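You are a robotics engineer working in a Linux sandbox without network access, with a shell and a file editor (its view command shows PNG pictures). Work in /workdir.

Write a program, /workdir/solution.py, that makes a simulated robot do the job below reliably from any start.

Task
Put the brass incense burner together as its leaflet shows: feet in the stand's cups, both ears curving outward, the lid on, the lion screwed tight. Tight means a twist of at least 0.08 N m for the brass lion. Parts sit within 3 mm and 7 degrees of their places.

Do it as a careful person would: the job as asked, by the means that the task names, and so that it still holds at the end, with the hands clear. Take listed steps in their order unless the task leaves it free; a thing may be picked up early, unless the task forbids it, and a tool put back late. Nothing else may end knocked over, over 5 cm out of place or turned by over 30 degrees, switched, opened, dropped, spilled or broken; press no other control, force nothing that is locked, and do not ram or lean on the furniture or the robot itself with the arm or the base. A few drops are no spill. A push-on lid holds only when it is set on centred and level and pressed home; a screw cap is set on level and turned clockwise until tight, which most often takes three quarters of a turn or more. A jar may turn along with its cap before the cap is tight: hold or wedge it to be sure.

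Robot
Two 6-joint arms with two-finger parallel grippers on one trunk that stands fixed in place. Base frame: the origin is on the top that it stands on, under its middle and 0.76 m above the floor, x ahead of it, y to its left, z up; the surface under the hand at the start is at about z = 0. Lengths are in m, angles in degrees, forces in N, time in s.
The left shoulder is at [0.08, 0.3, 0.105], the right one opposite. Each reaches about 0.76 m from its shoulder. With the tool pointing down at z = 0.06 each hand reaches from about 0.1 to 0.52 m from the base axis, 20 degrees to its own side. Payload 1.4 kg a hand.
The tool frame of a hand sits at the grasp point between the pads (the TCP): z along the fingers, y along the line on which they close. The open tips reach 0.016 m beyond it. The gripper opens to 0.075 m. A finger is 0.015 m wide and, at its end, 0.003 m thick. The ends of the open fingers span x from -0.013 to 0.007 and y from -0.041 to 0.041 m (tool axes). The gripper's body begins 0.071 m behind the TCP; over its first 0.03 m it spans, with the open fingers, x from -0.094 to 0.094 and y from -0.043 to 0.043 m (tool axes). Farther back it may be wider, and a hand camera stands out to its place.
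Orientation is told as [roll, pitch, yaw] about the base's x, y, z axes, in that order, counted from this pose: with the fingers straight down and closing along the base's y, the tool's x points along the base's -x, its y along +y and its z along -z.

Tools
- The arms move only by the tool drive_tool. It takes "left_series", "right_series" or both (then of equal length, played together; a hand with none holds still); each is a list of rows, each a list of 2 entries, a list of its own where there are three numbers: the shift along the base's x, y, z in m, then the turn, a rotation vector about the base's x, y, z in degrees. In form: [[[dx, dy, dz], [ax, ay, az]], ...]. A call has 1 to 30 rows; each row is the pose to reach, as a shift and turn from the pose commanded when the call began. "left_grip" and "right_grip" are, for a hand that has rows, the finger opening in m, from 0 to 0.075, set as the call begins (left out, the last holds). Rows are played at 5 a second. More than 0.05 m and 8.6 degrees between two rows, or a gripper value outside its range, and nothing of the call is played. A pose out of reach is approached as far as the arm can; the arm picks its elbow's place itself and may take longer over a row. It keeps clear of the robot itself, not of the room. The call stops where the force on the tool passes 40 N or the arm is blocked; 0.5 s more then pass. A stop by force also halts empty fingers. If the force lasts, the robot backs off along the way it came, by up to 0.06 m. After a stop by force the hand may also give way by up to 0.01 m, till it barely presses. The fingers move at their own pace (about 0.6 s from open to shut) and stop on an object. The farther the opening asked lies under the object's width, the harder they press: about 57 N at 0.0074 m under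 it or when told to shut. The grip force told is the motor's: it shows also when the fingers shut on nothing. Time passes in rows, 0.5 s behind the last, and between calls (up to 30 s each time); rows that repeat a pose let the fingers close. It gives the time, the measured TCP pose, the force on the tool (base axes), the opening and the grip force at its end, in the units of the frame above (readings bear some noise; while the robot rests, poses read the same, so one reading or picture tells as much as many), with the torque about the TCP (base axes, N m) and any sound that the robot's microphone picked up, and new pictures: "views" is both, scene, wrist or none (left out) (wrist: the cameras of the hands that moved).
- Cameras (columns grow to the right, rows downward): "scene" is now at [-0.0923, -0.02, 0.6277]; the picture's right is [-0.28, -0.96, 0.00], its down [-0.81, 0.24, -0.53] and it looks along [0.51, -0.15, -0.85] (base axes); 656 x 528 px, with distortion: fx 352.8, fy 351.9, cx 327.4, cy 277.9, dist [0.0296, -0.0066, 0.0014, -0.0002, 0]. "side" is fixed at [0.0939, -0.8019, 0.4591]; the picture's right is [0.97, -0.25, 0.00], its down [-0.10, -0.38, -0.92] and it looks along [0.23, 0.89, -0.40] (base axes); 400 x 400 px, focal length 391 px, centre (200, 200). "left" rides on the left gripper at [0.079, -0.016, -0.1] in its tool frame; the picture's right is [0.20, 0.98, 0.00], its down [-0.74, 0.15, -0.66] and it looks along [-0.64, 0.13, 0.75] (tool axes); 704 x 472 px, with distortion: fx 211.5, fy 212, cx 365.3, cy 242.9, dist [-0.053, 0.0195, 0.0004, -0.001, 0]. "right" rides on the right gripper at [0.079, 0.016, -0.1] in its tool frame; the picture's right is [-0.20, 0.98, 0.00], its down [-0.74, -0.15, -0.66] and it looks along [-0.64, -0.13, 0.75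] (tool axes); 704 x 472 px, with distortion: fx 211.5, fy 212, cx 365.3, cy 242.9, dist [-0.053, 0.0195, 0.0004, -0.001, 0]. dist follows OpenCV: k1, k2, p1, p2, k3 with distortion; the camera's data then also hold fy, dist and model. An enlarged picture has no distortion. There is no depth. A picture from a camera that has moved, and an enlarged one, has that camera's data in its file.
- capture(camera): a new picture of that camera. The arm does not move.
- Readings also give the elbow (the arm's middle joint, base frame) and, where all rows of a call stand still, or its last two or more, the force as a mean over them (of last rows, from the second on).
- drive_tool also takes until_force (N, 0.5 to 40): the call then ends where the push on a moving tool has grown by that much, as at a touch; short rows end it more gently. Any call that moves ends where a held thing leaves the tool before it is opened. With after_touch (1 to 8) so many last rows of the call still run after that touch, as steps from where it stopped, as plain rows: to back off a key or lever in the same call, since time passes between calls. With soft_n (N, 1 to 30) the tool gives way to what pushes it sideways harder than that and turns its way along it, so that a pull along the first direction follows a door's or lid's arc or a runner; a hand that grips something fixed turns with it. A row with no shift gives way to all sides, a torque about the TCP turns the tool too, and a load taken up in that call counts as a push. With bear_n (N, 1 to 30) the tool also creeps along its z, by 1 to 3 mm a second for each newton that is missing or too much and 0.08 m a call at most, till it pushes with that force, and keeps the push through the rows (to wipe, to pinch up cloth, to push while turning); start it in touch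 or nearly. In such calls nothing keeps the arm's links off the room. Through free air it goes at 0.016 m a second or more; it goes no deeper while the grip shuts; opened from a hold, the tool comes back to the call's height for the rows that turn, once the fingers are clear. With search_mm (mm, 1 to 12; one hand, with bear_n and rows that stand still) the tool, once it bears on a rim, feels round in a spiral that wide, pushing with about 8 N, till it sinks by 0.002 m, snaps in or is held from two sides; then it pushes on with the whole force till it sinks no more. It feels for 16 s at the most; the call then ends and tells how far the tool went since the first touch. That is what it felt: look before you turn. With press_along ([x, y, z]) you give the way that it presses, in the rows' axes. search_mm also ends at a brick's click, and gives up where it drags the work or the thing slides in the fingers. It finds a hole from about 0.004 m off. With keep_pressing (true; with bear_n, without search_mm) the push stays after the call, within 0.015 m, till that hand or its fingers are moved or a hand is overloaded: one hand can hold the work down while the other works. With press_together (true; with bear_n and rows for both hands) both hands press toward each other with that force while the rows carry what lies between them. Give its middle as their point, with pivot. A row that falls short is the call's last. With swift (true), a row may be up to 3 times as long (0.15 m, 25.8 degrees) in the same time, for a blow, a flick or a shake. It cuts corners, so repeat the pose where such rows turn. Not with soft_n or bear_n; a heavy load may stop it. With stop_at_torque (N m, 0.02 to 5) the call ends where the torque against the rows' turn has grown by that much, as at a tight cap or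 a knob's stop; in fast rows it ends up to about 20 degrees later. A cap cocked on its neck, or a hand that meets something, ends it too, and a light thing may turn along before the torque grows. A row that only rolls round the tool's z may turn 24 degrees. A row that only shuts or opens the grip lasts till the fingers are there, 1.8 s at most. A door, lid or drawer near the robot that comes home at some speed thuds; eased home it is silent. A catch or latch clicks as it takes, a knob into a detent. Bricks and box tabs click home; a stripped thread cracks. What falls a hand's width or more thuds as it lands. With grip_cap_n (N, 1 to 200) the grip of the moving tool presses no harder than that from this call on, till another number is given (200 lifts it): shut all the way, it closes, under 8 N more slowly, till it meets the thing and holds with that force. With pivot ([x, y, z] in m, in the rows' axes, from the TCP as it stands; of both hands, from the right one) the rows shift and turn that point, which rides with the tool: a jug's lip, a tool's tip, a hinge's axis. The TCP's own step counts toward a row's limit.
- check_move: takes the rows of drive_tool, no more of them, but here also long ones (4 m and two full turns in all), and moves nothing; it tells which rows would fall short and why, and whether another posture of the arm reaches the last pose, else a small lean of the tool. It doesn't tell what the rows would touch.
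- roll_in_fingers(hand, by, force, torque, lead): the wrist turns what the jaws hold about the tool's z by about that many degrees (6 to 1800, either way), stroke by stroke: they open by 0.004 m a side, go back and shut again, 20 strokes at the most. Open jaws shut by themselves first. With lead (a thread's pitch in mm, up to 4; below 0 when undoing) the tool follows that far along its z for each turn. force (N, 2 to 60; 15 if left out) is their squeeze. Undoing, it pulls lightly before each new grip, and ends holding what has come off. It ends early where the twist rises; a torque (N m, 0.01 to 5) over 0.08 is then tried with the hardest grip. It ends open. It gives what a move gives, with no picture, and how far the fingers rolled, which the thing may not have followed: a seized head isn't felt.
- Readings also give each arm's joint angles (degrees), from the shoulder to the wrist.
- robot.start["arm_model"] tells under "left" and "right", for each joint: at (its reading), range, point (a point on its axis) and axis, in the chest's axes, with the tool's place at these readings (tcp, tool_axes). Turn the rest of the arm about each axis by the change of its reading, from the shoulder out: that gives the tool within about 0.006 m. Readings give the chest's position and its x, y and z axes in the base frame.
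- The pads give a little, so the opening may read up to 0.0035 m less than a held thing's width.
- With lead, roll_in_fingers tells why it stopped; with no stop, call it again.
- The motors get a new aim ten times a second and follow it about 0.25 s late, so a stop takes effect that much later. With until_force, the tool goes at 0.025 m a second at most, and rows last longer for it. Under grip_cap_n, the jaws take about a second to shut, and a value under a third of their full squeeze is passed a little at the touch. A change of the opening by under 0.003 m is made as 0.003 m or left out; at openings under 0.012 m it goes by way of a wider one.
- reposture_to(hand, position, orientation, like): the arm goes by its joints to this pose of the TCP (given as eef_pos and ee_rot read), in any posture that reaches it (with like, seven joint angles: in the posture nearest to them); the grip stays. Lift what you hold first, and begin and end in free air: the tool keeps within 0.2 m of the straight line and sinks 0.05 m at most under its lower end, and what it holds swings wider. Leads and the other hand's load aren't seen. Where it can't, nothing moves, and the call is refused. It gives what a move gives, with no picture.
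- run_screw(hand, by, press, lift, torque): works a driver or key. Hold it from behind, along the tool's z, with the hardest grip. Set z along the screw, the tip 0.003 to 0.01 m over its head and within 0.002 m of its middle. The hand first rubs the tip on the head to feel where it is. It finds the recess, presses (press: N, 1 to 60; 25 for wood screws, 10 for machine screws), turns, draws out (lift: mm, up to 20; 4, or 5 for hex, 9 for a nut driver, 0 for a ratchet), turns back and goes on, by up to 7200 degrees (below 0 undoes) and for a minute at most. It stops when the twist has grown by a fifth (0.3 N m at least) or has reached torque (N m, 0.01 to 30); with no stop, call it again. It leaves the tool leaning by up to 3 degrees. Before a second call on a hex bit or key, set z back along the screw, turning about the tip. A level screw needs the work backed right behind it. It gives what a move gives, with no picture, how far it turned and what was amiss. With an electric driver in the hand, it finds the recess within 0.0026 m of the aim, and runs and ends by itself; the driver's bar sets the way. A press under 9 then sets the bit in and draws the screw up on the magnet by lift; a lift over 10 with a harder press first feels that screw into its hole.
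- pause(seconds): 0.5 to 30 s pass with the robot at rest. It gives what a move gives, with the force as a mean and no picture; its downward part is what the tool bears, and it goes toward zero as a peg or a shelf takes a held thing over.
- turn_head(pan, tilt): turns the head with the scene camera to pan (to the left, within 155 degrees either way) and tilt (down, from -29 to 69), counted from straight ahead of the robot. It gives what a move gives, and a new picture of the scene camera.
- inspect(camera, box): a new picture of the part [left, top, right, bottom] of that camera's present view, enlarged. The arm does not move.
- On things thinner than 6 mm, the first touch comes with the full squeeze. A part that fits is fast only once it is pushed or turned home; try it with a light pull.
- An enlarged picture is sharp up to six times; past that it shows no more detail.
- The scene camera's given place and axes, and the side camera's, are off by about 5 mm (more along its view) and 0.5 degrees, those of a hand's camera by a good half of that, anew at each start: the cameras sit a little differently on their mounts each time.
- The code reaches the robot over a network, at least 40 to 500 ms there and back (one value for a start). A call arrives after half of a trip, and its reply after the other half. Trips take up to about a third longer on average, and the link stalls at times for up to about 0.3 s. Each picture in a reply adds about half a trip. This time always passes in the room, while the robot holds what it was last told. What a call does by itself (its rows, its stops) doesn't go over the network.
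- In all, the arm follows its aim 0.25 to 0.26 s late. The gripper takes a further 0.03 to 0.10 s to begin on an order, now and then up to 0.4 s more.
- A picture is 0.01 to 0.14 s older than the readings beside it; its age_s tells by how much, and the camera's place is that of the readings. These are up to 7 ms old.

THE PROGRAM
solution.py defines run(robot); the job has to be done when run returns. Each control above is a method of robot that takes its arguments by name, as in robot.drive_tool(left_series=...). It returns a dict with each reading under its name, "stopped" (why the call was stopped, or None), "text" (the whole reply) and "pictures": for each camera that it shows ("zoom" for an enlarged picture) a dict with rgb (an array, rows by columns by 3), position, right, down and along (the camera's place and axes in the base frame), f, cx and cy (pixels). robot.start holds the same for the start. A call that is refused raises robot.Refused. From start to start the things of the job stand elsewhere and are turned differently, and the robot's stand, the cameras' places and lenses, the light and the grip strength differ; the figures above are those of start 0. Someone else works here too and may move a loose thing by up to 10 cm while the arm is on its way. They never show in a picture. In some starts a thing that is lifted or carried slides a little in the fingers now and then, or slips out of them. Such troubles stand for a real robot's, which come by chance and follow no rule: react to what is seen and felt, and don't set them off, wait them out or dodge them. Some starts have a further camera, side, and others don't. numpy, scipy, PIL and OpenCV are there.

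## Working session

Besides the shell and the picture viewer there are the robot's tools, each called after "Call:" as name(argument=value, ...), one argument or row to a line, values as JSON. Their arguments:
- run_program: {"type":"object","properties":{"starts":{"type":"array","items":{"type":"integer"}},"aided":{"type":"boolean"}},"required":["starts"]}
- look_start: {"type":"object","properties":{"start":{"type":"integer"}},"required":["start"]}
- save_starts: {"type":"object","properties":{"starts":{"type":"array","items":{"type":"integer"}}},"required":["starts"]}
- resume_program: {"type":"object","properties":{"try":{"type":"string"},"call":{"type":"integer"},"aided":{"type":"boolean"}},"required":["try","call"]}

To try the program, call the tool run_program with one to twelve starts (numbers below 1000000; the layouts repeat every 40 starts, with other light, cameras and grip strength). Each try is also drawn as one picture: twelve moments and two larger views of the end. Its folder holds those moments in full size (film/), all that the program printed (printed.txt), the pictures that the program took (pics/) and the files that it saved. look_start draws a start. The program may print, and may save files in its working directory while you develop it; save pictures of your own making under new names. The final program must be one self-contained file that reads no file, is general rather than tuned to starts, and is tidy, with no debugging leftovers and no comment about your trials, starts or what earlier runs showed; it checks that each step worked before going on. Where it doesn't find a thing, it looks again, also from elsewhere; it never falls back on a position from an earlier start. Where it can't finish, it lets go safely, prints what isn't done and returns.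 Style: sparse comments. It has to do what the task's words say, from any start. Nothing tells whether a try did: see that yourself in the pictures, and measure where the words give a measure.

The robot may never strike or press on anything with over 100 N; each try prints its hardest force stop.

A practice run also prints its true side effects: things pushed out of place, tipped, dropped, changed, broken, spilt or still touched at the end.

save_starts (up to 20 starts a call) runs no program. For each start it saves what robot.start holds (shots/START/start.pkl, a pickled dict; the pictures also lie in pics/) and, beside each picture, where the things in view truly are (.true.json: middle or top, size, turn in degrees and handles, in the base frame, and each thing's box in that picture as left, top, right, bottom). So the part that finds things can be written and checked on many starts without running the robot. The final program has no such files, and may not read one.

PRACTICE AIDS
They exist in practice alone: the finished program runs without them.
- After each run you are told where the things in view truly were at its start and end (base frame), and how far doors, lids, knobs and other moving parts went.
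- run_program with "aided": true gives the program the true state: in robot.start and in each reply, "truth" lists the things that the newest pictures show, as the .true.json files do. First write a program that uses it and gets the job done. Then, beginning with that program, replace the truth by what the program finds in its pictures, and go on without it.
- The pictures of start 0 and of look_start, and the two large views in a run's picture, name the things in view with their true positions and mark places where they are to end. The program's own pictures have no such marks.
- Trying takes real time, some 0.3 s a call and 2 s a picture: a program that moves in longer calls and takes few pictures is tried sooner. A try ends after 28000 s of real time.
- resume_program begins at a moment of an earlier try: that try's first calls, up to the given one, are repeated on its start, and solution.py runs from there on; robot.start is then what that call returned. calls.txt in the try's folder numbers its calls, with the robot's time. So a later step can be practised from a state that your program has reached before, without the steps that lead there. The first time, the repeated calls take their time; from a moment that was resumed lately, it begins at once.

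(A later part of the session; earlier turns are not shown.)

```bash
cd /workdir/dev; cat src/20_mesh.py src/25_parts.py
```

```text
# ---------------------------------------------------------------- meshes (millimetres in, metres out)

def lathe(profile, at=(0, 0, 0), axis=EZ, sides=48):
    """Rings of a turned body, from (radius, height) pairs that run counter-clockwise round its section."""
    axis = unit(axis)
    u = unit(np.cross(EY if abs(axis[1]) < 0.9 else EZ, axis))
    turn = np.arange(sides)[:, None] * 2 * np.pi / sides
    circle = np.cos(turn) * u + np.sin(turn) * np.cross(axis, u)
    return np.array([at + max(r, 1e-3) * circle + h * axis for r, h in profile])


def rod(start, end, r0, r1=None, sides=12):
    axis = np.subtract(end, start)
    length = np.linalg.norm(axis)
    return lathe([(0, 0), (r0, 0), (r1 or r0, length), (0, length)], start, axis, sides)


def egg(centre, radii, lean=0, sides=20):
    arc = np.linspace(0, np.pi, sides // 2 + 1)
    ball = lathe(zip(np.sin(arc), -np.cos(arc)), sides=sides)
    return (ball * radii) @ rot(EX * lean * DEG).T + centre


def oblong(x, y, z, half_x, half_y, lean=0):
    corners = np.array([[1, -1, 0], [1, 1, 0], [-1, 1, 0], [-1, -1, 0]]) * [half_x, half_y, 0]
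    return corners @ rot(EY * lean * DEG).T + [x, y, z]


def capped(rings):
    rings = np.array(rings, float)
    ends = [r.mean(0) + (r - r.mean(0)) * 1e-4 for r in (rings[0], rings[-1])]
    return np.array([ends[0], *rings, ends[1]])


def box(x, y, z0, z1, half_x, half_y):
    return capped([oblong(x, y, z, half_x, half_y) for z in (z0, z1)])


def thinned(points, spacing):
    return points[np.unique(np.round(points / spacing), axis=0, return_index=True)[1]]


class Shape:
    """Quads and edges of a body that is made of several stacks of rings."""

    def __init__(self, stacks, crease=32, tone="brass", spacing=2):
        self.tone, self.spacing = tone, spacing * MM
        quads, normals, edges, sides = [], [], [], []
        for rings in stacks:
            rings = rings * MM
            ahead = np.roll(rings, -1, 1)
            q = np.stack([rings[:-1], ahead[:-1], ahead[1:], rings[1:]], 2)
            n = unit(np.cross(q[:, :, 2] - q[:, :, 0], q[:, :, 3] - q[:, :, 1]))
            quads.append(q.reshape(-1, 4, 3))
            normals.append(n.reshape(-1, 3))
            edges += [np.stack([rings[1:-1], ahead[1:-1]], 2), np.stack([rings[:-1], rings[1:]], 2)]
            sides += [np.stack([n[:-1], n[1:]], 2), np.stack([n, np.roll(n, 1, 1)], 2)]
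        self.quads, self.normals = np.concatenate(quads), np.concatenate(normals)
        self.edges = np.concatenate([e.reshape(-1, 2, 3) for e in edges])
        self.sides = np.concatenate([s.reshape(-1, 2, 3) for s in sides])
        self.sharp = (self.sides[:, 0] * self.sides[:, 1]).sum(1) < np.cos(crease * DEG)
        corners = self.quads.reshape(-1, 3)
        self.middle = (corners.min(0) + corners.max(0)) / 2
        self.radius = np.linalg.norm(corners - self.middle, axis=1).max()

    def cloud(self):
        """Points all over the surface."""
        points = []
        for q in self.quads:
            lengths = np.linalg.norm(q - np.roll(q, -1, 0), axis=1) / self.spacing * 1.5
            s = np.linspace(0, 1, int(lengths[::2].max()) + 2)[:, None, None]
            t = np.linspace(0, 1, int(lengths[1::2].max()) + 2)[:, None]
            points.append(((q[0] + s * (q[1] - q[0])) * (1 - t) + (q[3] + s * (q[2] - q[3])) * t).reshape(-1, 3))
        return thinned(np.concatenate(points), self.spacing)

    def sparse(self):
        return thinned(self.cloud, self.radius / 10)

    def tree(self):
        return cKDTree(self.cloud)

    def hull(self):
        return self.cloud[ConvexHull(self.cloud).vertices]


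# ---------------------------------------------------------------- the parts

FEET = np.array([[38 * np.cos(a), 38 * np.sin(a), 0] for a in np.radians([30, 150, 270])])
SOCKET_OUT, SOCKET_TOP, TENON = 57, 78.3, 17
NECK_TOP, KNOB_TOP, STUD_TOP = 104.2, 42.8, 50


def stand_shape():
    spool = [(0, 0), (63.7, 0), (63.7, 7.2), (56, 9.5), (47, 14), (49.8, 16.6), (61, 21.4), (60.6, 25.8),
             (59.6, 26.4), (0, 26.4)]
    cup = [(0, 26), (12, 26.39), (12, 34.4), (8.2, 34.4), (8.2, 26.5), (0, 26.5)]
    return Shape([lathe(spool)] + [lathe(cup, at, sides=24) for at in FEET])


def bowl_shape():
    belly = [(0, 30), (14, 30), (28.4, 33.9), (39.3, 41.2), (45.4, 49.8), (47.2, 58), (47.3, 68.5), (42.1, 77.1),
             (35.5, 83.3), (29, 88.3), (29, NECK_TOP), (26, NECK_TOP), (26, 60), (0, 60)]
    leg = [(0, 0), (4.2, 0), (6.4, 1.7), (7.4, 9), (6, 17.7), (6.8, 22.4), (9.9, 34), (4.2, 45.3), (0, 45.3)]
    socket = [(51.8, 7.3, 9.3), (SOCKET_TOP, 7.3, 9.3), (SOCKET_TOP, 5.4, 7.4), (75.5, 4.3, 6.3), (58, 4.3, 6.3)]
    return Shape([lathe(belly)] + [lathe(leg, at, sides=16) for at in FEET]
                 + [capped([oblong(x, 0, *ring) for ring in socket]) for x in (SOCKET_OUT, -SOCKET_OUT)])


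def lid_shape():
    dome = [(0, 0), (23.4, 0), (25, 6.8), (33.8, 6.8), (34, 8.3), (30.7, 15.6), (26.2, 20.6), (21.3, 25),
            (15.7, 27.4), (10.8, 29), (10.8, KNOB_TOP), (0, KNOB_TOP)]
    stud = [(0, 42.3), (2.8, KNOB_TOP), (2.8, 49), (2.1, STUD_TOP), (0, STUD_TOP)]
    return Shape([lathe(dome), lathe(stud, sides=16)])


def ear_shape():
    """Origin at the shoulder, tenon down, curving toward x."""
    tenon = [(-TENON, 2.6, 4.7), (2.2 - TENON, 4, 6), (0, 4, 6), (0, 5.5, 9)]
    blade = [(5.5, 17, -5.5, 17, 9), (7.7, 33, -3.5, 33.3, 11), (13.8, 46, 2.6, 48.1, 13),
             (23.6, 55.4, 12.6, 60.5, 15), (33.6, 57.9, 22.6, 65.9, 13)]
    rings = [oblong(0, 0, *ring) for ring in tenon]
    rings += [[[xi, -w, zi], [xi, w, zi], [xo, w, zo], [xo, -w, zo]] for xi, zi, xo, zo, w in blade]
    return Shape([capped(rings)], crease=8)


def lion_shape():
    """Origin under the base, facing -y."""
    stacks = [lathe([(0, 5), (3.1, 5), (3.1, 0), (12, 0), (12, 11), (0, 11)], sides=32),
              egg([0, 2.5, 20.8], [9.3, 14, 10.3], 9, 24), egg([0, -7.5, 35.7], [11, 10.4, 9.9], 0, 24),
              egg([0, -16.8, 32.1], [6.1, 3.5, 4.4], 0, 16),
              rod([0, 12.6, 25.9], [0, 16.2, 29.6], 3.2, 4.3), rod([0, 16.2, 29.6], [0, 12, 39], 4.3, 1.9)]
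    stacks += [rod([x, -9.1, 10.5], [x, -9.1, 25.1], 2.9) for x in (-6, 6)]
    stacks += [egg([10.4 * np.sin(a), -2.7, 35.1 + 10.4 * np.cos(a)], 1.9, 0, 10)
               for a in np.arange(-4, 5) * 31.7 * DEG]
    return Shape(stacks, crease=50)


def block_shape():
    return Shape([box(0, 0, 0, 12, 70, 35)] + [box(x, 0, 11.9, 28, 16.5, 16.5) for x in (-35, 35)],
                 tone="wood", spacing=2.5)


def leaflet_shape():
    """Origin in the middle of its front edge. The room behind it counts as part of it."""
    return Shape([capped([oblong(0, 225, 0, 210, 225), oblong(0, 293, 265, 210, 157)])], spacing=8)


SHAPES = {"stand": stand_shape(), "bowl": bowl_shape(), "lid": lid_shape(), "ear": ear_shape(),
          "lion": lion_shape(), "block": block_shape(), "leaflet": leaflet_shape()}

# Which of its own directions points down when a part rests on the table, the usual ways first.
UPRIGHT = (0, 0, -1)
RESTS = {"stand": [UPRIGHT], "bowl": [UPRIGHT], "block": [UPRIGHT], "lid": [UPRIGHT, (0.81, 0, 0.59)],
         "ear": [(-0.03, 1, -0.09), (-0.03, -1, -0.09), (0.93, 0, -0.38), (-0.92, 0, 0.38)],
         "lion": [UPRIGHT, (1, 0, 0.1), (-1, 0, 0.1), (0.92, 0.38, 0.07), (-0.92, 0.38, 0.07), (0, -0.97, -0.25)]}


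def resting(kind, down, xy=(0, 0), yaw=0):
    """The pose of a part that rests on the table with its middle over xy."""
    shape, down = SHAPES[kind], unit(down)
    axes = rot(EZ * yaw) @ rot(unit(np.cross(down, -EZ)) * np.arccos(-down[2]))
    return pose([*(xy - (axes @ shape.middle)[:2]), -(shape.hull @ axes[2]).min()], axes)


def fingers_shape(gap):
    """Both fingers in the hand's frame, gap millimetres apart."""
    sections = [(-60, -79, 2.7, 24.4), (-52.5, -63.3, 2.3, 23.3), (-39.5, -50, 1.7, 18.6), (-23.5, -36, 0.9, 11.5),
                (-7.5, -22, 0, 5.7), (14.2, -2.2, -1, 2.3)]
    rings = np.array([[[6.3, gap / 2 + inner, z], [6.3, gap / 2 + outer, z], [far, gap / 2 + outer, z],
                       [far, gap / 2 + inner, z]] for z, far, inner, outer in sections])
    return Shape([capped(rings), capped(rings[:, ::-1] * [1, -1, 1])], crease=50, tone="dark", spacing=4)


PALM = Shape([box(-43, 0, -87, -61, 50, 50), rod([-44, 0, -200], [-44, 0, -87], 32)], tone="dark")
```

```bash
cd /workdir/dev; cat src/30_vision.py src/35_pictures.py
```

```text
# ---------------------------------------------------------------- fitting meshes to pictures

class Body:
    """A rigid thing: its pose, where it is expected before a fit, and the covariance of that."""

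    def __init__(self, T, shape=None, spread=None):
        self.shape = shape
        self.expect(T, spread)

    def expect(self, T, spread):
        self.T, self.expected, self.doubt = T, T, spread


class Rider:
    """A shape that goes wherever a body goes."""

    def __init__(self, body, shape):
        self.body, self.shape = body, shape

    @property
    def T(self):
        return self.body.T


def doubt(xy, z, tilt, yaw):
    return np.diag([xy * MM, xy * MM, z * MM, tilt * DEG, tilt * DEG, yaw * DEG]) ** 2


def camera_pose(picture):
    axes = np.array([picture["right"], picture["down"], picture["along"]]).T
    return pose(picture["position"], Rotation.from_matrix(axes).as_matrix())


def brassiness(rgb):
    red, green, blue = np.moveaxis(rgb, -1, 0)
    return (np.minimum(red, 1.5 * green) - blue) / (red + blue + 12)


def likeness(rgb, tone):
    """How well colours suit a material, from 0 to 1."""
    warmth = brassiness(rgb)
    if tone == "dark":
        return np.clip((190 - rgb.max(-1)) / 90, 0, 1) * np.clip((0.3 - warmth) / 0.15, 0, 1)
    return np.clip((warmth - 0.2) / (0.3 if tone == "brass" else 0.1), 0, 1)


class View:
    """An undistorted picture from a camera that rides on a body."""

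    def __init__(self, picture, body, mount=None):
        self.body, self.mount = body, np.eye(4) if mount is None else mount
        self.f = np.array([picture["f"], picture.get("fy", picture["f"])])
        self.centre = np.array([picture["cx"], picture["cy"]]) - 0.5
        self.lens = picture.get("dist")
        self.matrix = np.array([[self.f[0], 0, self.centre[0]], [0, self.f[1], self.centre[1]], [0, 0, 1]])
        self.rgb = np.asarray(picture["rgb"])
        if self.lens is not None:
            self.rgb = cv2.undistort(self.rgb, self.matrix, np.array(self.lens, float))
        self.size = np.array(self.rgb.shape[1::-1])
        self.blurred = {}

    @property
    def T(self):
        return self.body.T @ self.mount

    def project(self, points):
        p = apply(inv(self.T), points)
        return p[..., :2] / np.maximum(p[..., 2:], 1e-3) * self.f + self.centre

    def rays(self, pixels):
        xy = (np.asarray(pixels, float) - self.centre) / self.f
        return np.concatenate([xy, np.ones_like(xy[..., :1])], -1) @ self.T[:3, :3].T

    def on_level(self, pixels, height):
        rays, eye = self.rays(pixels), self.T[:3, 3]
        return eye + rays * (height - eye[2]) / np.minimum(rays[..., 2:], -1e-3)

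    def inside(self, pixels, margin=0):
        return ((pixels > margin) & (pixels < self.size - 1 - margin)).all(-1)

    def smooth(self, scale):
        if scale not in self.blurred:
            self.blurred[scale] = cv2.GaussianBlur(self.rgb.astype(np.float32), (0, 0), 0.6 * scale)
        return self.blurred[scale]

    def hidden(self, points, bodies):
        """Which of these points lie behind one of the bodies."""
        eye = self.T[:3, 3]
        covered = np.zeros(len(points), bool)
        for body in bodies:
            back, shape = inv(body.T), body.shape
            local_eye = apply(back, eye)
            rays = apply(back, points) - local_eye
            near = np.flatnonzero(~covered & (np.linalg.norm(
                np.cross(unit(rays), shape.middle - local_eye), axis=1) < shape.radius))
            if not len(near):
                continue
            reach = ((shape.quads[:, 0] - local_eye) * shape.normals).sum(1)
            front = reach < 0
            quads, rays = shape.quads[front] - local_eye, rays[near]
            walls = unit(np.cross(quads, np.roll(quads, -1, 1)) * 1e6).astype(np.float32)
            probe = rays.astype(np.float32)
            i, j = np.nonzero((probe @ walls[:, 0].T <= 0) & (probe @ walls[:, 2].T <= 0))
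            hit = ((probe[i] * walls[j, 1]).sum(1) <= 0) & ((probe[i] * walls[j, 3]).sum(1) <= 0)
            i, j = i[hit], j[hit]
            share = reach[front][j] / np.minimum((rays[i] * shape.normals[front][j]).sum(1), -1e-12)
            covered[near[i[(1 - share) * np.linalg.norm(rays[i], axis=1) > 0.5 * MM]]] = True
        return covered

    def contour(self, body, blockers, count=260):
        """Visible outline and crease points of a body: places, picture normals, outline flags, sources."""
        shape, eye = body.shape, apply(inv(body.T), self.T[:3, 3])
        ray = unit(shape.edges.mean(1) - eye)
        facing = (shape.sides * ray[:, None]).sum(2) < 0
        outline = facing[:, 0] != facing[:, 1]
        index = np.flatnonzero(outline | (shape.sharp & facing[:, 0]))
        normal = np.cross(shape.edges[index, 1] - shape.edges[index, 0], ray[index])
        length = np.cumsum(np.linalg.norm(normal, axis=1))
        step = np.interp((np.arange(2 * count) + 0.5) * length[-1] / (2 * count),
                         np.r_[0, length], np.arange(len(index) + 1))
        index, normal, share = index[step.astype(int)], unit(normal[step.astype(int)]), step[:, None] % 1
        outward = unit(shape.sides[index].sum(1))
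        normal *= np.where((normal * outward).sum(1) < 0, -1, 1)[:, None]
        local = shape.edges[index, 0] * (1 - share) + shape.edges[index, 1] * share
        points = apply(body.T, local)
        keep = np.flatnonzero(self.inside(self.project(points), 4))
        lifted = local + 0.15 * MM * np.where(outline[index, None], normal, outward)
        keep = keep[~self.hidden(apply(body.T, lifted[keep]), blockers)]
        across = unit((normal[keep] @ body.T[:3, :3].T @ self.T[:3, :3])[:, :2])
        return points[keep], across, outline[index[keep]], (index[keep], share[keep])

    def edges_near(self, pixels, across, outline, span, tone):
        """The four likeliest edges on each point's normal: offsets in pixels and strengths."""
        scale = max(1, int(round(span / 9)))
        reach = int(np.ceil(span / scale)) + 4
        steps = np.arange(-reach, reach + 1) * scale
        line = pixels[:, None] + steps[:, None] * across[:, None]
        along = across[:, None, ::-1] * [1, -1] * 1.5 * scale
        colour = sum(cv2.remap(self.smooth(scale), (line + k * along).astype(np.float32), None,
                               cv2.INTER_LINEAR, borderMode=cv2.BORDER_REPLICATE) for k in (-1, 0, 1)) / 3
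        slope = np.linalg.norm(np.gradient(colour, axis=1), axis=2)
        suits = likeness(colour, tone)

        def at(values, k):
            return values[:, 3 + k:values.shape[1] - 3 + k]

        before, here, after = at(slope, -1), at(slope, 0), at(slope, 1)
        ridge = np.maximum(here - np.minimum(at(slope, -3), at(slope, 3)) - 0.7, 0)
        strength = ridge / (ridge + 0.04 * (at(colour.max(2), 0) + 40))
        inner, outer = at(suits, -2), at(suits, 2)
        strength *= np.where(outline[:, None], 0.45 * inner + 0.55 * np.maximum(inner - outer, 0),
                             0.45 * np.minimum(inner, outer))
        strength *= (here > before) & (here >= after)
        place = steps[3:-3] + scale * np.clip(
            0.5 * (after - before) / np.maximum(2 * here - before - after, 1e-6), -0.5, 0.5)
        best = np.argsort(-strength, 1)[:, :4]
        return np.take_along_axis(place, best, 1), np.take_along_axis(strength, best, 1)


class Match:
    """The edges found near one body's contour in one view."""

    def __init__(self, view, body, blockers, span):
        self.view, self.body = view, body
        self.points, across, self.outline, self.source = view.contour(body, blockers)
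        self.valid = len(self.points) >= 12
        if not self.valid:
            return
        T = view.T
        p = apply(inv(T), self.points)
        self.pixels, self.across = view.project(self.points), across
        self.pull = (np.c_[across, -(across * p[:, :2] / p[:, 2:]).sum(1)] * view.f[0] / p[:, 2:]) @ T[:3, :3].T
        self.per_mm = np.median(view.f[0] / p[:, 2]) * MM
        self.span = max(span * self.per_mm, 2.5)
        self.grain = max(0.7, 0.2 * self.per_mm)
        self.places, self.strengths = view.edges_near(self.pixels, across, self.outline, self.span, body.shape.tone)

    def jacobian(self, free):
        J = np.zeros((len(self.points), 6 * len(free)))
        for body, sign in ((self.body, 1), (self.view.body, -1)):
            if body in free:
                k = 6 * free.index(body)
                J[:, k:k + 6] += sign * np.c_[self.pull, np.cross(self.points - body.T[:3, 3], self.pull)]
        return J

    def targets(self, moved, width):
        """Where each point is drawn to and how firmly."""
        width = max(width * self.span, self.grain)
        like = self.strengths * np.exp(-0.5 * ((self.places - moved[:, None]) / width) ** 2)
        total = like.sum(1) + 1e-9
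        return (like * self.places).sum(1) / total, total / (total + 0.25) * 0.25 / width ** 2

    def support(self):
        """How much of the contour lies on an edge, from 0 to 1."""
        near = np.exp(-0.5 * (self.places / (1.5 * self.grain)) ** 2)
        return (np.minimum(self.strengths / 0.2, 1) * near).max(1).sum() / (len(near) + 8)


def fit(views, bodies, free, blockers=(), spans=(5, 2.5, 1.2, 1.2), links=()):
    """Moves the free bodies till the meshes lie on the pictures' edges. Returns each body's support per view.

    A link (body, carrier, relative pose, doubt) keeps a body near its place on another."""
    blockers = [*bodies, *(b for b in blockers if b not in bodies)]
    for span in spans:
        matches = [m for m in (Match(v, b, blockers, span) for v in views for b in bodies) if m.valid]
        jacobians = [m.jacobian(free) for m in matches]
        firm = block_diag(*(np.linalg.inv(body.doubt) for body in free))
        wanted = firm @ np.concatenate([offset(body.expected, body.T) for body in free])
        for body, carrier, relative, slack in links:
            rows = np.zeros((6, 6 * len(free)))
            i, j = 6 * free.index(body), 6 * free.index(carrier)
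            rows[:, i:i + 6], rows[:, j:j + 6] = np.eye(6), -lever(body.T[:3, 3] - carrier.T[:3, 3])
            weighted = rows.T @ np.linalg.inv(slack)
            firm, wanted = firm + weighted @ rows, wanted + weighted @ offset(carrier.T @ relative, body.T)
        step = np.zeros(6 * len(free))
        for width in np.geomspace(0.6, 0.15, 14):
            A, b = firm.copy(), wanted.copy()
            for match, J in zip(matches, jacobians):
                goal, weight = match.targets(J @ step, width)
                A += (J.T * weight) @ J
                b += J.T @ (weight * goal)
            step = np.linalg.solve(A, b)
        for k, body in enumerate(free):
            body.T = nudge(body.T, step[6 * k:6 * k + 6])
    left = np.linalg.inv(firm + 0.3 * (A - firm))
    for k, body in enumerate(free):
        body.doubt_left = left[6 * k:6 * k + 6, 6 * k:6 * k + 6]
    return {(v, b): m.support() for v in views for b in bodies for m in [Match(v, b, blockers, 1)] if m.valid}


def aim(view, bodies, blockers, degrees):
    """Swings a camera so that the bodies' outlines fall on the edges of the brass in its picture."""
    found = [view.contour(body, [*bodies, *blockers], 100) for body in bodies]
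    points, across, outline = (np.concatenate([f[k] for f in found]) for k in range(3))
    if outline.sum() < 20:
        return
    T, across = view.T, across[outline]
    local = apply(inv(T), points[outline])
    gap = max(2, int(view.f[0] * 0.5 * DEG))
    brass = likeness(view.smooth(gap), "brass")
    grid = np.arange(-degrees, degrees + 0.1, 0.5) * DEG
    swings = np.array([(a, b, 0) for a in grid for b in grid])
    p = local @ Rotation.from_rotvec(swings).as_matrix()
    pixels = p[..., :2] / p[..., 2:] * view.f + view.centre
    inner, outer = (cv2.remap(brass, (pixels + k * gap * across).astype(np.float32), None, cv2.INTER_LINEAR,
                              borderMode=cv2.BORDER_REPLICATE) for k in (-1, 1))
    best = swings[np.argmax((inner - 0.8 * outer).mean(1) - 0.05 * (swings ** 2).sum(1) / grid[0] ** 2)]
    view.body.T = T @ pose(axes=rot(best)) @ inv(view.mount)


def box_round(view, points, least=0):
    """The part of a camera's own picture that shows these points, or None."""
    local = apply(inv(view.T), points)
    local = local[(local[:, 2] > 0.01) & (np.linalg.norm(local[:, :2], axis=1) < 2.2 * local[:, 2])]
    if not len(local):
        return None
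    lens = np.zeros(5) if view.lens is None else np.array(view.lens, float)
    pixels = cv2.projectPoints(local, np.zeros(3), np.zeros(3), view.matrix, lens)[0][:, 0]
    middle, half = (pixels.max(0) + pixels.min(0)) / 2, np.maximum(np.ptp(pixels, axis=0), least) / 2
    low, high = np.maximum(middle - half, 0).astype(int), np.minimum(middle + half, view.size).astype(int)
    return [*low.tolist(), *high.tolist()] if (high - low).min() > 20 else None


def mosaic(robot, box, size):
    """One sharp picture of a large part of the scene camera's view, pieced together from enlargements."""
    low, high = np.array(box[:2]), np.array(box[2:])
    counts = np.ceil((high - low) / (size / 2.6)).astype(int)
    tiles = []
    for index in itertools.product(*map(range, counts)):
        corners = low + (high - low) * (np.array([index, index]) + [[0], [1]]) / counts + [[-6], [6]]
        part = np.clip(corners, 0, size).astype(int).ravel().tolist()
        tiles.append(robot.inspect(camera="scene", box=part)["pictures"]["zoom"])
    f = np.mean([tile["f"] for tile in tiles])
    starts = np.array([[-tile["cx"], -tile["cy"]] for tile in tiles]) * [[f / tile["f"]] for tile in tiles]
    ends = starts + [np.array(tile["rgb"].shape[1::-1]) * f / tile["f"] for tile in tiles]
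    centre = -starts.min(0)
    canvas = np.zeros((*(ends.max(0) + centre).astype(int)[::-1], 3), np.uint8)
    for tile, start in zip(tiles, starts + centre):
        scale = f / tile["f"]
        warp = np.c_[np.eye(2) * scale, start + 4.5 * scale - 0.5]
        cv2.warpAffine(np.asarray(tile["rgb"])[4:-4, 4:-4], warp, canvas.shape[1::-1], canvas, cv2.INTER_LINEAR,
                       cv2.BORDER_TRANSPARENT)
    return {**tiles[0], "rgb": canvas, "f": f, "fy": f, "cx": centre[0], "cy": centre[1]}
```

```bash
cd /workdir/dev; cat src/37_search.py src/40_arm.py src/45_hand.py
```

```text
# ---------------------------------------------------------------- searching the table

def leaflet_in(view):
    """The leaflet's pose: where a band inside its border is brightest against a band outside."""
    along = np.linspace(0.05, 0.95, 10)[:, None]
    board = pose(axes=rot(EX * 63 * DEG))
    best, grid = np.array([0.5, 0, -90 * DEG]), np.array([0.25, 0.4, 75 * DEG])
    for band, counts in ((0.016, (36, 56, 31)), (0.006, (13, 13, 13)), (0.003, (9, 9, 9))):
        bright = np.log(view.smooth(max(1, round(band * view.f[0] / 1.6))).max(2) + 10)
        rings = []
        for inset in (band, -band):
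            corners = np.array([[-1, 0, 0], [1, 0, 0], [1, 1, 0], [-1, 1, 0]]) * [0.21 - inset, 0.297 - 2 * inset, 0]
            ring = np.vstack([a + along * (b - a) for a, b in zip(corners, np.roll(corners, -1, 0))])
            rings.append(apply(board, ring + inset * EY))
        xs, ys, yaws = (c + np.linspace(-g, g, n) for c, g, n in zip(best, grid, counts))
        places = np.array([(x, y, 0) for x in xs for y in ys])[:, None]
        scores = []
        for yaw in yaws:
            inner, outer = (cv2.remap(bright, view.project(places + ring @ rot(EZ * yaw).T).astype(np.float32), None,
                                      cv2.INTER_LINEAR, borderMode=cv2.BORDER_REPLICATE) for ring in rings)
            scores.append(np.clip(inner - outer, -0.3, 0.25).mean(1) + 0.15 * inner.mean(1))
        k, i = np.unravel_index(np.argmax(scores), np.shape(scores))
        best, grid = np.array([*places[i, 0, :2], yaws[k]]), 3 * grid / (np.array(counts) - 1)
    return pose([*best[:2], 0], rot(EZ * best[2]))


class Chart:
    """A picture redrawn on the table's plane, with a map for each material: 1 yes, -1 no, 0 hidden."""

    STEP, CORNER, SIZE = 0.002, np.array([-0.06, -0.56]), (450, 560)

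    def __init__(self, view):
        self.eye = view.T[:3, 3]
        self.places = np.dstack(np.meshgrid(*map(np.arange, self.SIZE))) * self.STEP + self.CORNER
        pixels = view.project(np.dstack([self.places, np.zeros(self.SIZE[::-1])]))
        colour = cv2.remap(view.smooth(2), pixels.astype(np.float32), None, cv2.INTER_LINEAR)
        self.seen = view.inside(pixels, 12) & (colour.max(2) > 8)
        middle = self.seen & (np.linalg.norm(self.places - [0.22, -0.02], axis=2) < 0.18)
        red, green, blue = np.moveaxis(colour / np.median(colour[middle if middle.any() else self.seen], 0), 2, 0)
        yellow, ruddy = (green - blue) / (green + blue + 0.08), (red - green) / (red + green + 0.08)
        brass = np.clip(np.minimum(yellow - 0.19, 2 * ruddy + 0.02) / 0.06, -1, 1)
        wood = np.clip(np.minimum(ruddy - 0.065, yellow) / 0.035, -1, 1) * (brass < 0)
        self.maps = {"brass": brass * self.seen, "wood": wood * self.seen}
        self.bare = self.seen & (np.abs(yellow) < 0.1) & (np.abs(ruddy) < 0.06) & (green > 0.55)

    def cells(self, points):
        """Where the rays through these points meet the table, in cells."""
        spread = self.eye[2] / np.maximum(self.eye[2] - points[..., 2:], 0.05)
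        return (self.eye[:2] + (points[..., :2] - self.eye[:2]) * spread - self.CORNER) / self.STEP

    def outline(self, shape, T):
        """The cells that a body covers, as a padded mask and that mask's corner."""
        cells = np.round(self.cells(apply(T, shape.cloud))).astype(int)
        corner = cells.min(0) - 6
        mask = np.zeros((cells.max(0) + 7 - corner)[::-1], np.uint8)
        mask[tuple((cells - corner).T[::-1])] = 1
        return cv2.morphologyEx(mask, cv2.MORPH_CLOSE, np.ones((3, 3))), corner

    def window(self, values, corner, size):
        warp = np.float32([[1, 0, -corner[0]], [0, 1, -corner[1]]])
        return cv2.warpAffine(values.astype(np.float32), warp, tuple(map(int, size)), flags=cv2.INTER_NEAREST)

    def cover(self, body):
        mask, corner = self.outline(body.shape, body.T)
        covered = self.window(cv2.dilate(mask, np.ones((3, 3))), -corner, self.SIZE) > 0
        for values in self.maps.values():
            values[covered] = 0

    def cover_leaflet(self, leaflet):
        corners = apply(leaflet.T, [[-0.21, 0, 0], [0.21, 0, 0], [0.21, 0.136, 0.265], [-0.21, 0.136, 0.265]])
        covered = cv2.fillConvexPoly(np.zeros(self.seen.shape, np.uint8), self.cells(corners).astype(np.int32), 1) > 0
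        self.bare &= ~covered
        for values in self.maps.values():
            values[covered] = np.minimum(values[covered], 0.1)

    def match(self, shape, T, reach):
        """Slides a body up to reach over the table to where its outline suits the map best: score and pose."""
        mask, corner = self.outline(shape, T)
        rim = cv2.dilate(mask, np.ones((7, 7))) - mask
        template = (0.6 * mask / mask.sum() - 0.4 * rim / rim.sum()).astype(np.float32)
        n = int(reach / self.STEP)
        patch = self.window(self.maps[shape.tone], corner - n, np.array(mask.shape[::-1]) + 2 * n)
        _, score, _, place = cv2.minMaxLoc(cv2.matchTemplate(patch, template, cv2.TM_CCORR))
        shrink = 1 - apply(T, shape.middle)[2] / self.eye[2]
        return score, shifted(T, [*((np.array(place) - n) * self.STEP * shrink), 0])

    def search(self, shape, poses, count):
        """The likeliest poses of a body anywhere on the table, from poses given about the origin."""
        solid = cv2.erode((self.maps[shape.tone] > 0.5).astype(np.uint8), np.ones((3, 3)))
        seeds = self.places[solid > 0]
        squares, index, sizes = np.unique(seeds // 0.09, axis=0, return_inverse=True, return_counts=True)
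        found = []
        for k in np.flatnonzero(sizes >= 6):
            for T in poses:
                shrink = 1 - apply(T, shape.middle)[2] / self.eye[2]
                xy = self.eye[:2] + (seeds[index.ravel() == k].mean(0) - self.eye[:2]) * shrink
                found.append(self.match(shape, shifted(T, [*xy, 0]), 0.055))
        found = sorted(found, key=lambda f: -f[0])[:6 * count]
        found = sorted((self.match(shape, T, 0.008) for _, T in found), key=lambda f: -f[0])
        best = []
        for score, T in found:
            steps = [offset(T, other) for _, other in best]
            if all(np.linalg.norm(s[:3]) > 0.015 or np.linalg.norm(s[3:]) > 22 * DEG for s in steps):
                best.append((score, T))
        return best[:count]


# ---------------------------------------------------------------- moving an arm

DEAD_BAND = np.array([0.25, 0.7, 0.75, 0.95, 0.65, 0.7]) * DEG
STIFFNESS = np.array([80, 80, 80, 10, 10, 10.0])
OPEN = 0.075


class Trouble(Exception):
    """A step did not work out and may be tried again."""


def between(a, b, n):
    return [a + (b - a) * k / n for k in range(1, n + 1)]


class Drive:
    """The motors of one arm. Each joint rests within a dead band of its aim, so aims lead the wanted angles."""

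    def __init__(self, robot, side):
        self.robot, self.side = robot, side
        self.chain = Chain(robot.start["arm_model"][side], np.array(robot.start["chest position"]))
        self.sag, self.band = np.zeros(6), DEAD_BAND.copy()
        self.take(robot.start)
        self.resync()

    @staticmethod
    def pose_in(reply, side):
        turn = Rotation.from_euler("xyz", reply[side + "_ee_rot"], degrees=True).as_matrix()
        return pose(reply[side + "_eef_pos"], turn @ TOOL_DOWN)

    def take(self, reply):
        self.reply, self.gap = reply, reply[self.side + "_finger_gap"]
        self.q = self.chain.ik(self.pose_in(reply, self.side))

    def resync(self):
        """Makes the present pose the commanded one."""
        self.aim = self.q
        self.take(self.robot.reposture_to(hand=self.side, position=self.reply[self.side + "_eef_pos"],
                                          orientation=self.reply[self.side + "_ee_rot"]))

    def play(self, aims, grip=None, **options):
        steps = []
        for before, aim in zip([self.aim, *aims], aims):
            d = offset(self.chain.fk(aim), self.chain.fk(before))
            size = max(np.linalg.norm(d[:3]) / 0.035, np.linalg.norm(d[3:]) / (7 * DEG),
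                       np.abs(aim - before).max() / (7 * DEG))
            steps += between(before, aim, int(size) + 1)
        if grip is not None:
            options[self.side + "_grip"] = float(np.clip(grip, 0, OPEN))
        for k in range(0, len(steps), 30):
            start, chunk = self.chain.fk(self.aim), steps[k:k + 30]
            rows = [[d[:3].tolist(), (d[3:] / DEG).tolist()] for d in (offset(self.chain.fk(q), start) for q in chunk)]
            self.take(self.robot.drive_tool(**{self.side + "_series": rows}, **options))
            self.aim = chunk[-1]
            if self.reply["stopped"]:
                self.resync()
                raise Trouble(f"the {self.side} arm was stopped: {self.reply['stopped']}")

    def follow(self, path, force=None, learn=True, **options):
        """Leads the joints along a path, pushing with a force if one is given, and leaves them slack at its end."""
        lean, aims = np.zeros(6), []
        push = 0 if force is None else self.chain.jacobian(path[-1]).T @ force / STIFFNESS
        for before, q in zip([self.q, *path], path):
            lean = np.clip(lean + (q - before) / (0.04 * DEG), -1, 1)
            aims.append(q + self.sag + self.band * lean + push)
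        self.play([*aims, *aims[-1:] * 3, path[-1] + self.sag], **options)
        if learn and force is None:
            short = np.where(np.abs(lean) == 1, np.clip(path[-1] - self.q, -2 * DEG, 2 * DEG), 0)
            self.sag += 0.35 * short
            self.band = np.clip(self.band + 0.2 * short * lean, 0.5 * DEAD_BAND, 2.5 * DEAD_BAND)

    def settle(self, goal, point, within, tries=8):
        """Brings a point of the hand to its place at the goal, each time moving only the joints that pay."""
        J = lever(self.chain.fk(goal)[:3, :3] @ point) @ self.chain.jacobian(goal)
        J[3:] *= 0.05
        scatter = (J ** 2).sum(0) * (0.12 * DEG) ** 2
        for _ in range(tries):
            miss = J @ (goal - self.q)
            if np.linalg.norm(miss) < within:
                return
            options = []
            for chosen in itertools.product((False, True), repeat=6):
                step = np.zeros(6)
                if any(chosen):
                    step[[*chosen]] = np.linalg.lstsq(J[:, [*chosen]], miss, rcond=None)[0]
                    options.append((((miss - J @ step) ** 2).sum() + scatter[[*chosen]].sum(), step))
            step = min(options, key=lambda option: option[0])[1]
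            self.follow([self.q + np.where(step != 0, np.sign(step) * np.maximum(np.abs(step), 0.05 * DEG), 0)])


# ---------------------------------------------------------------- where a hand truly is

FINGERS = np.vstack([fingers_shape(0).cloud, [[x * MM, y * MM, 0.016] for x in (-2, 2, 6) for y in (-2, 2)]])
FINGER_SIDES = np.sign(FINGERS[:, 1:2] + 1e-9) * EY
BALLS = np.array([[x, y, -74, 19] for x in (-81, -56, -31, -6) for y in (-48, -24, 0, 24, 48)]
                 + [[-44, 0, z, 37] for z in (-105, -135, -166)]
                 + [[10, 3, -108, 13], [35, 7, -108, 13], [58, 11, -108, 13], [83, 16, -106, 24]]) * MM


def heading_pose(position, heading, tilt):
    return pose(position, rot(EZ * heading) @ rot(-EY * tilt) @ TOOL_DOWN)


class Arm(Drive):
    """An arm with a running estimate of how its hand lies off the motors' readings."""

    def __init__(self, robot, side):
        super().__init__(robot, side)
        self.outward = np.sign(self.chain.base[1])
        self.balls = BALLS * [1, -self.outward, 1, 1]
        self.held, self.hold, self.calibrated = None, None, False
        self.errors = np.zeros(self.effects(self.q).shape[1])
        self.unknown = np.eye(len(self.errors))
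        self.last_seen = self.q
        picture = robot.start["pictures"][side]
        start = Drive.pose_in(robot.start, side)
        self.hand = Body(start)
        self.camera = View(picture, self.hand, inv(start) @ camera_pose(picture))

    def effects(self, q):
        """How each unknown moves the hand: drift, joint zeros, gear ratios, bending, the base, the camera's mount."""
        tool, points, axes = self.chain.frames(q)
        J, wrist = self.chain.jacobian(q), apply(tool, self.chain.wrist)
        weights = [((points[1] + points[2]) / 2, 13), ((points[2] + points[3]) / 2, 10), ((points[3] + wrist) / 2, 4.5),
                   (wrist, 4), (wrist + 0.07 * tool[:3, 2], 7.5)]
        load = np.array([sum(np.cross(at - points[j], -weight * EZ) @ axes[j] for at, weight in weights[max(j - 1, 0):])
                         for j in range(6)])
        mount = block_diag(tool[:3, :3] * 0.5 * MM, tool[:3, :3] * 0.4 * DEG)
        return np.hstack([J * np.array([0.1, 0.12, 0.12, 0.25, 0.45, 0.45]) * DEG, J * 1.8 * DEG,
                          J * (q - np.radians([0, 0, 100, 50, 90, 0])) * 0.012,
                          J * load * np.array([0, 0.3, 0.3, 1.2, 2.5, 2.5]) * DEG,
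                          lever(tool[:3, 3] - self.chain.base) @ np.sqrt(doubt(7, 3, 1.2, 0.7)), mount])

    def fading(self, q):
        fade = np.ones(len(self.errors))
        fade[:6] = np.exp(-np.abs(q - self.last_seen).sum() / (50 * DEG))
        return fade

    def true(self, q):
        return nudge(self.chain.fk(q), self.effects(q) @ (self.fading(q) * self.errors))

    def joints_for(self, T):
        """The readings at which the hand truly has this pose; NaN where there are none."""
        q = self.chain.ik(T)
        for _ in range(3):
            if np.isnan(q).any():
                break
            q = self.chain.ik(self.chain.fk(q) @ inv(self.true(q)) @ T)
        return q

    def expect(self):
        """Sets the hand's body to where the readings put it."""
        fade, X = self.fading(self.q), self.effects(self.q)
        self.errors, self.last_seen = self.errors * fade, self.q
        self.unknown = self.unknown * np.outer(fade, fade) + np.diag(1 - fade ** 2)
        self.hand.expect(self.true(self.q), X @ self.unknown @ X.T + doubt(0.3, 0.3, 0.1, 0.1))
        if self.held:
            self.held.T = self.hand.T @ self.hold

    def learn(self):
        """Takes in where the last fit has found the hand."""
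        gain = self.unknown @ self.effects(self.q).T @ np.linalg.inv(self.hand.doubt)
        self.errors = self.errors + gain @ offset(self.hand.T, self.hand.expected)
        self.unknown = self.unknown - gain @ (self.hand.doubt - self.hand.doubt_left) @ gain.T

    def screens(self):
        """The bodies of the arm that may hide things."""
        points = self.chain.frames(self.q)[1] / MM
        wrist = apply(self.hand.T, self.chain.wrist) / MM
        links = Shape([rod(a, b, 42, sides=8) for a, b in zip(points[1:4], [*points[2:4], wrist])])
        return [Rider(self.hand, fingers_shape(self.gap / MM + 1.5)), Rider(self.hand, PALM), Body(np.eye(4), links)]

    def bulk(self, q, hand, gap):
        """Centres and radii of balls that stand for fingers and gripper, and for the links."""
        fingers = np.c_[apply(hand, FINGERS + FINGER_SIDES * gap / 2), np.zeros(len(FINGERS))]
        joints = [*self.chain.frames(q)[1][1:4], apply(hand, self.chain.wrist)]
        links = [p for a, b, n in zip(joints, joints[1:], (6, 6, 2)) for p in between(a, b, n)][2:]
        return (np.vstack([fingers, np.c_[apply(hand, self.balls[:, :3]), self.balls[:, 3]]]),
                np.c_[links, np.full(len(links), 0.05)])

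    def strain(self, q):
        """How awkward postures are; infinite for those that are out of bounds."""
        room = self.chain.room(q) / DEG
        q = np.nan_to_num(q) / DEG
        allowed = (room > 3) & (q[..., 0] < 88) & (q[..., 0] > -60) & (q[..., 1] > -36) & (q[..., 2] > 22)
        return np.where(allowed, 3 / np.maximum(room, 3) + ((q[..., 4] - 90) / 75) ** 4 + (q[..., 5] / 115) ** 4
                        + np.maximum(45 - q[..., 2], 0) / 25 + np.maximum(-15 - q[..., 1], 0) / 20, np.inf)

    def eased(self, T):
        """Joints for a pose, or for the nearest one tipped outward that the wrist allows."""
        across = unit(np.cross(T[:3, 3] - self.chain.base, EZ))
        for tip in range(0, 70, 3):
            q = self.joints_for(nudge(T, np.r_[0, 0, 0, across * tip * DEG]))
            if np.isfinite(self.strain(q)):
                return q
        return np.full(6, np.nan)

    def tucked(self, heading, radius=0.25, height=0.28, tilt=45):
        place = self.chain.base[:2] + radius * np.array([np.cos(heading), np.sin(heading)])
        return self.chain.ik(heading_pose([*place, height], heading, tilt * DEG))

    @property
    def parking(self):
        return self.tucked(self.outward * 50 * DEG, 0.2, 0.25, 35)

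    def bearing(self, point):
        return np.arctan2(point[1] - self.chain.base[1], point[0] - self.chain.base[0])
```

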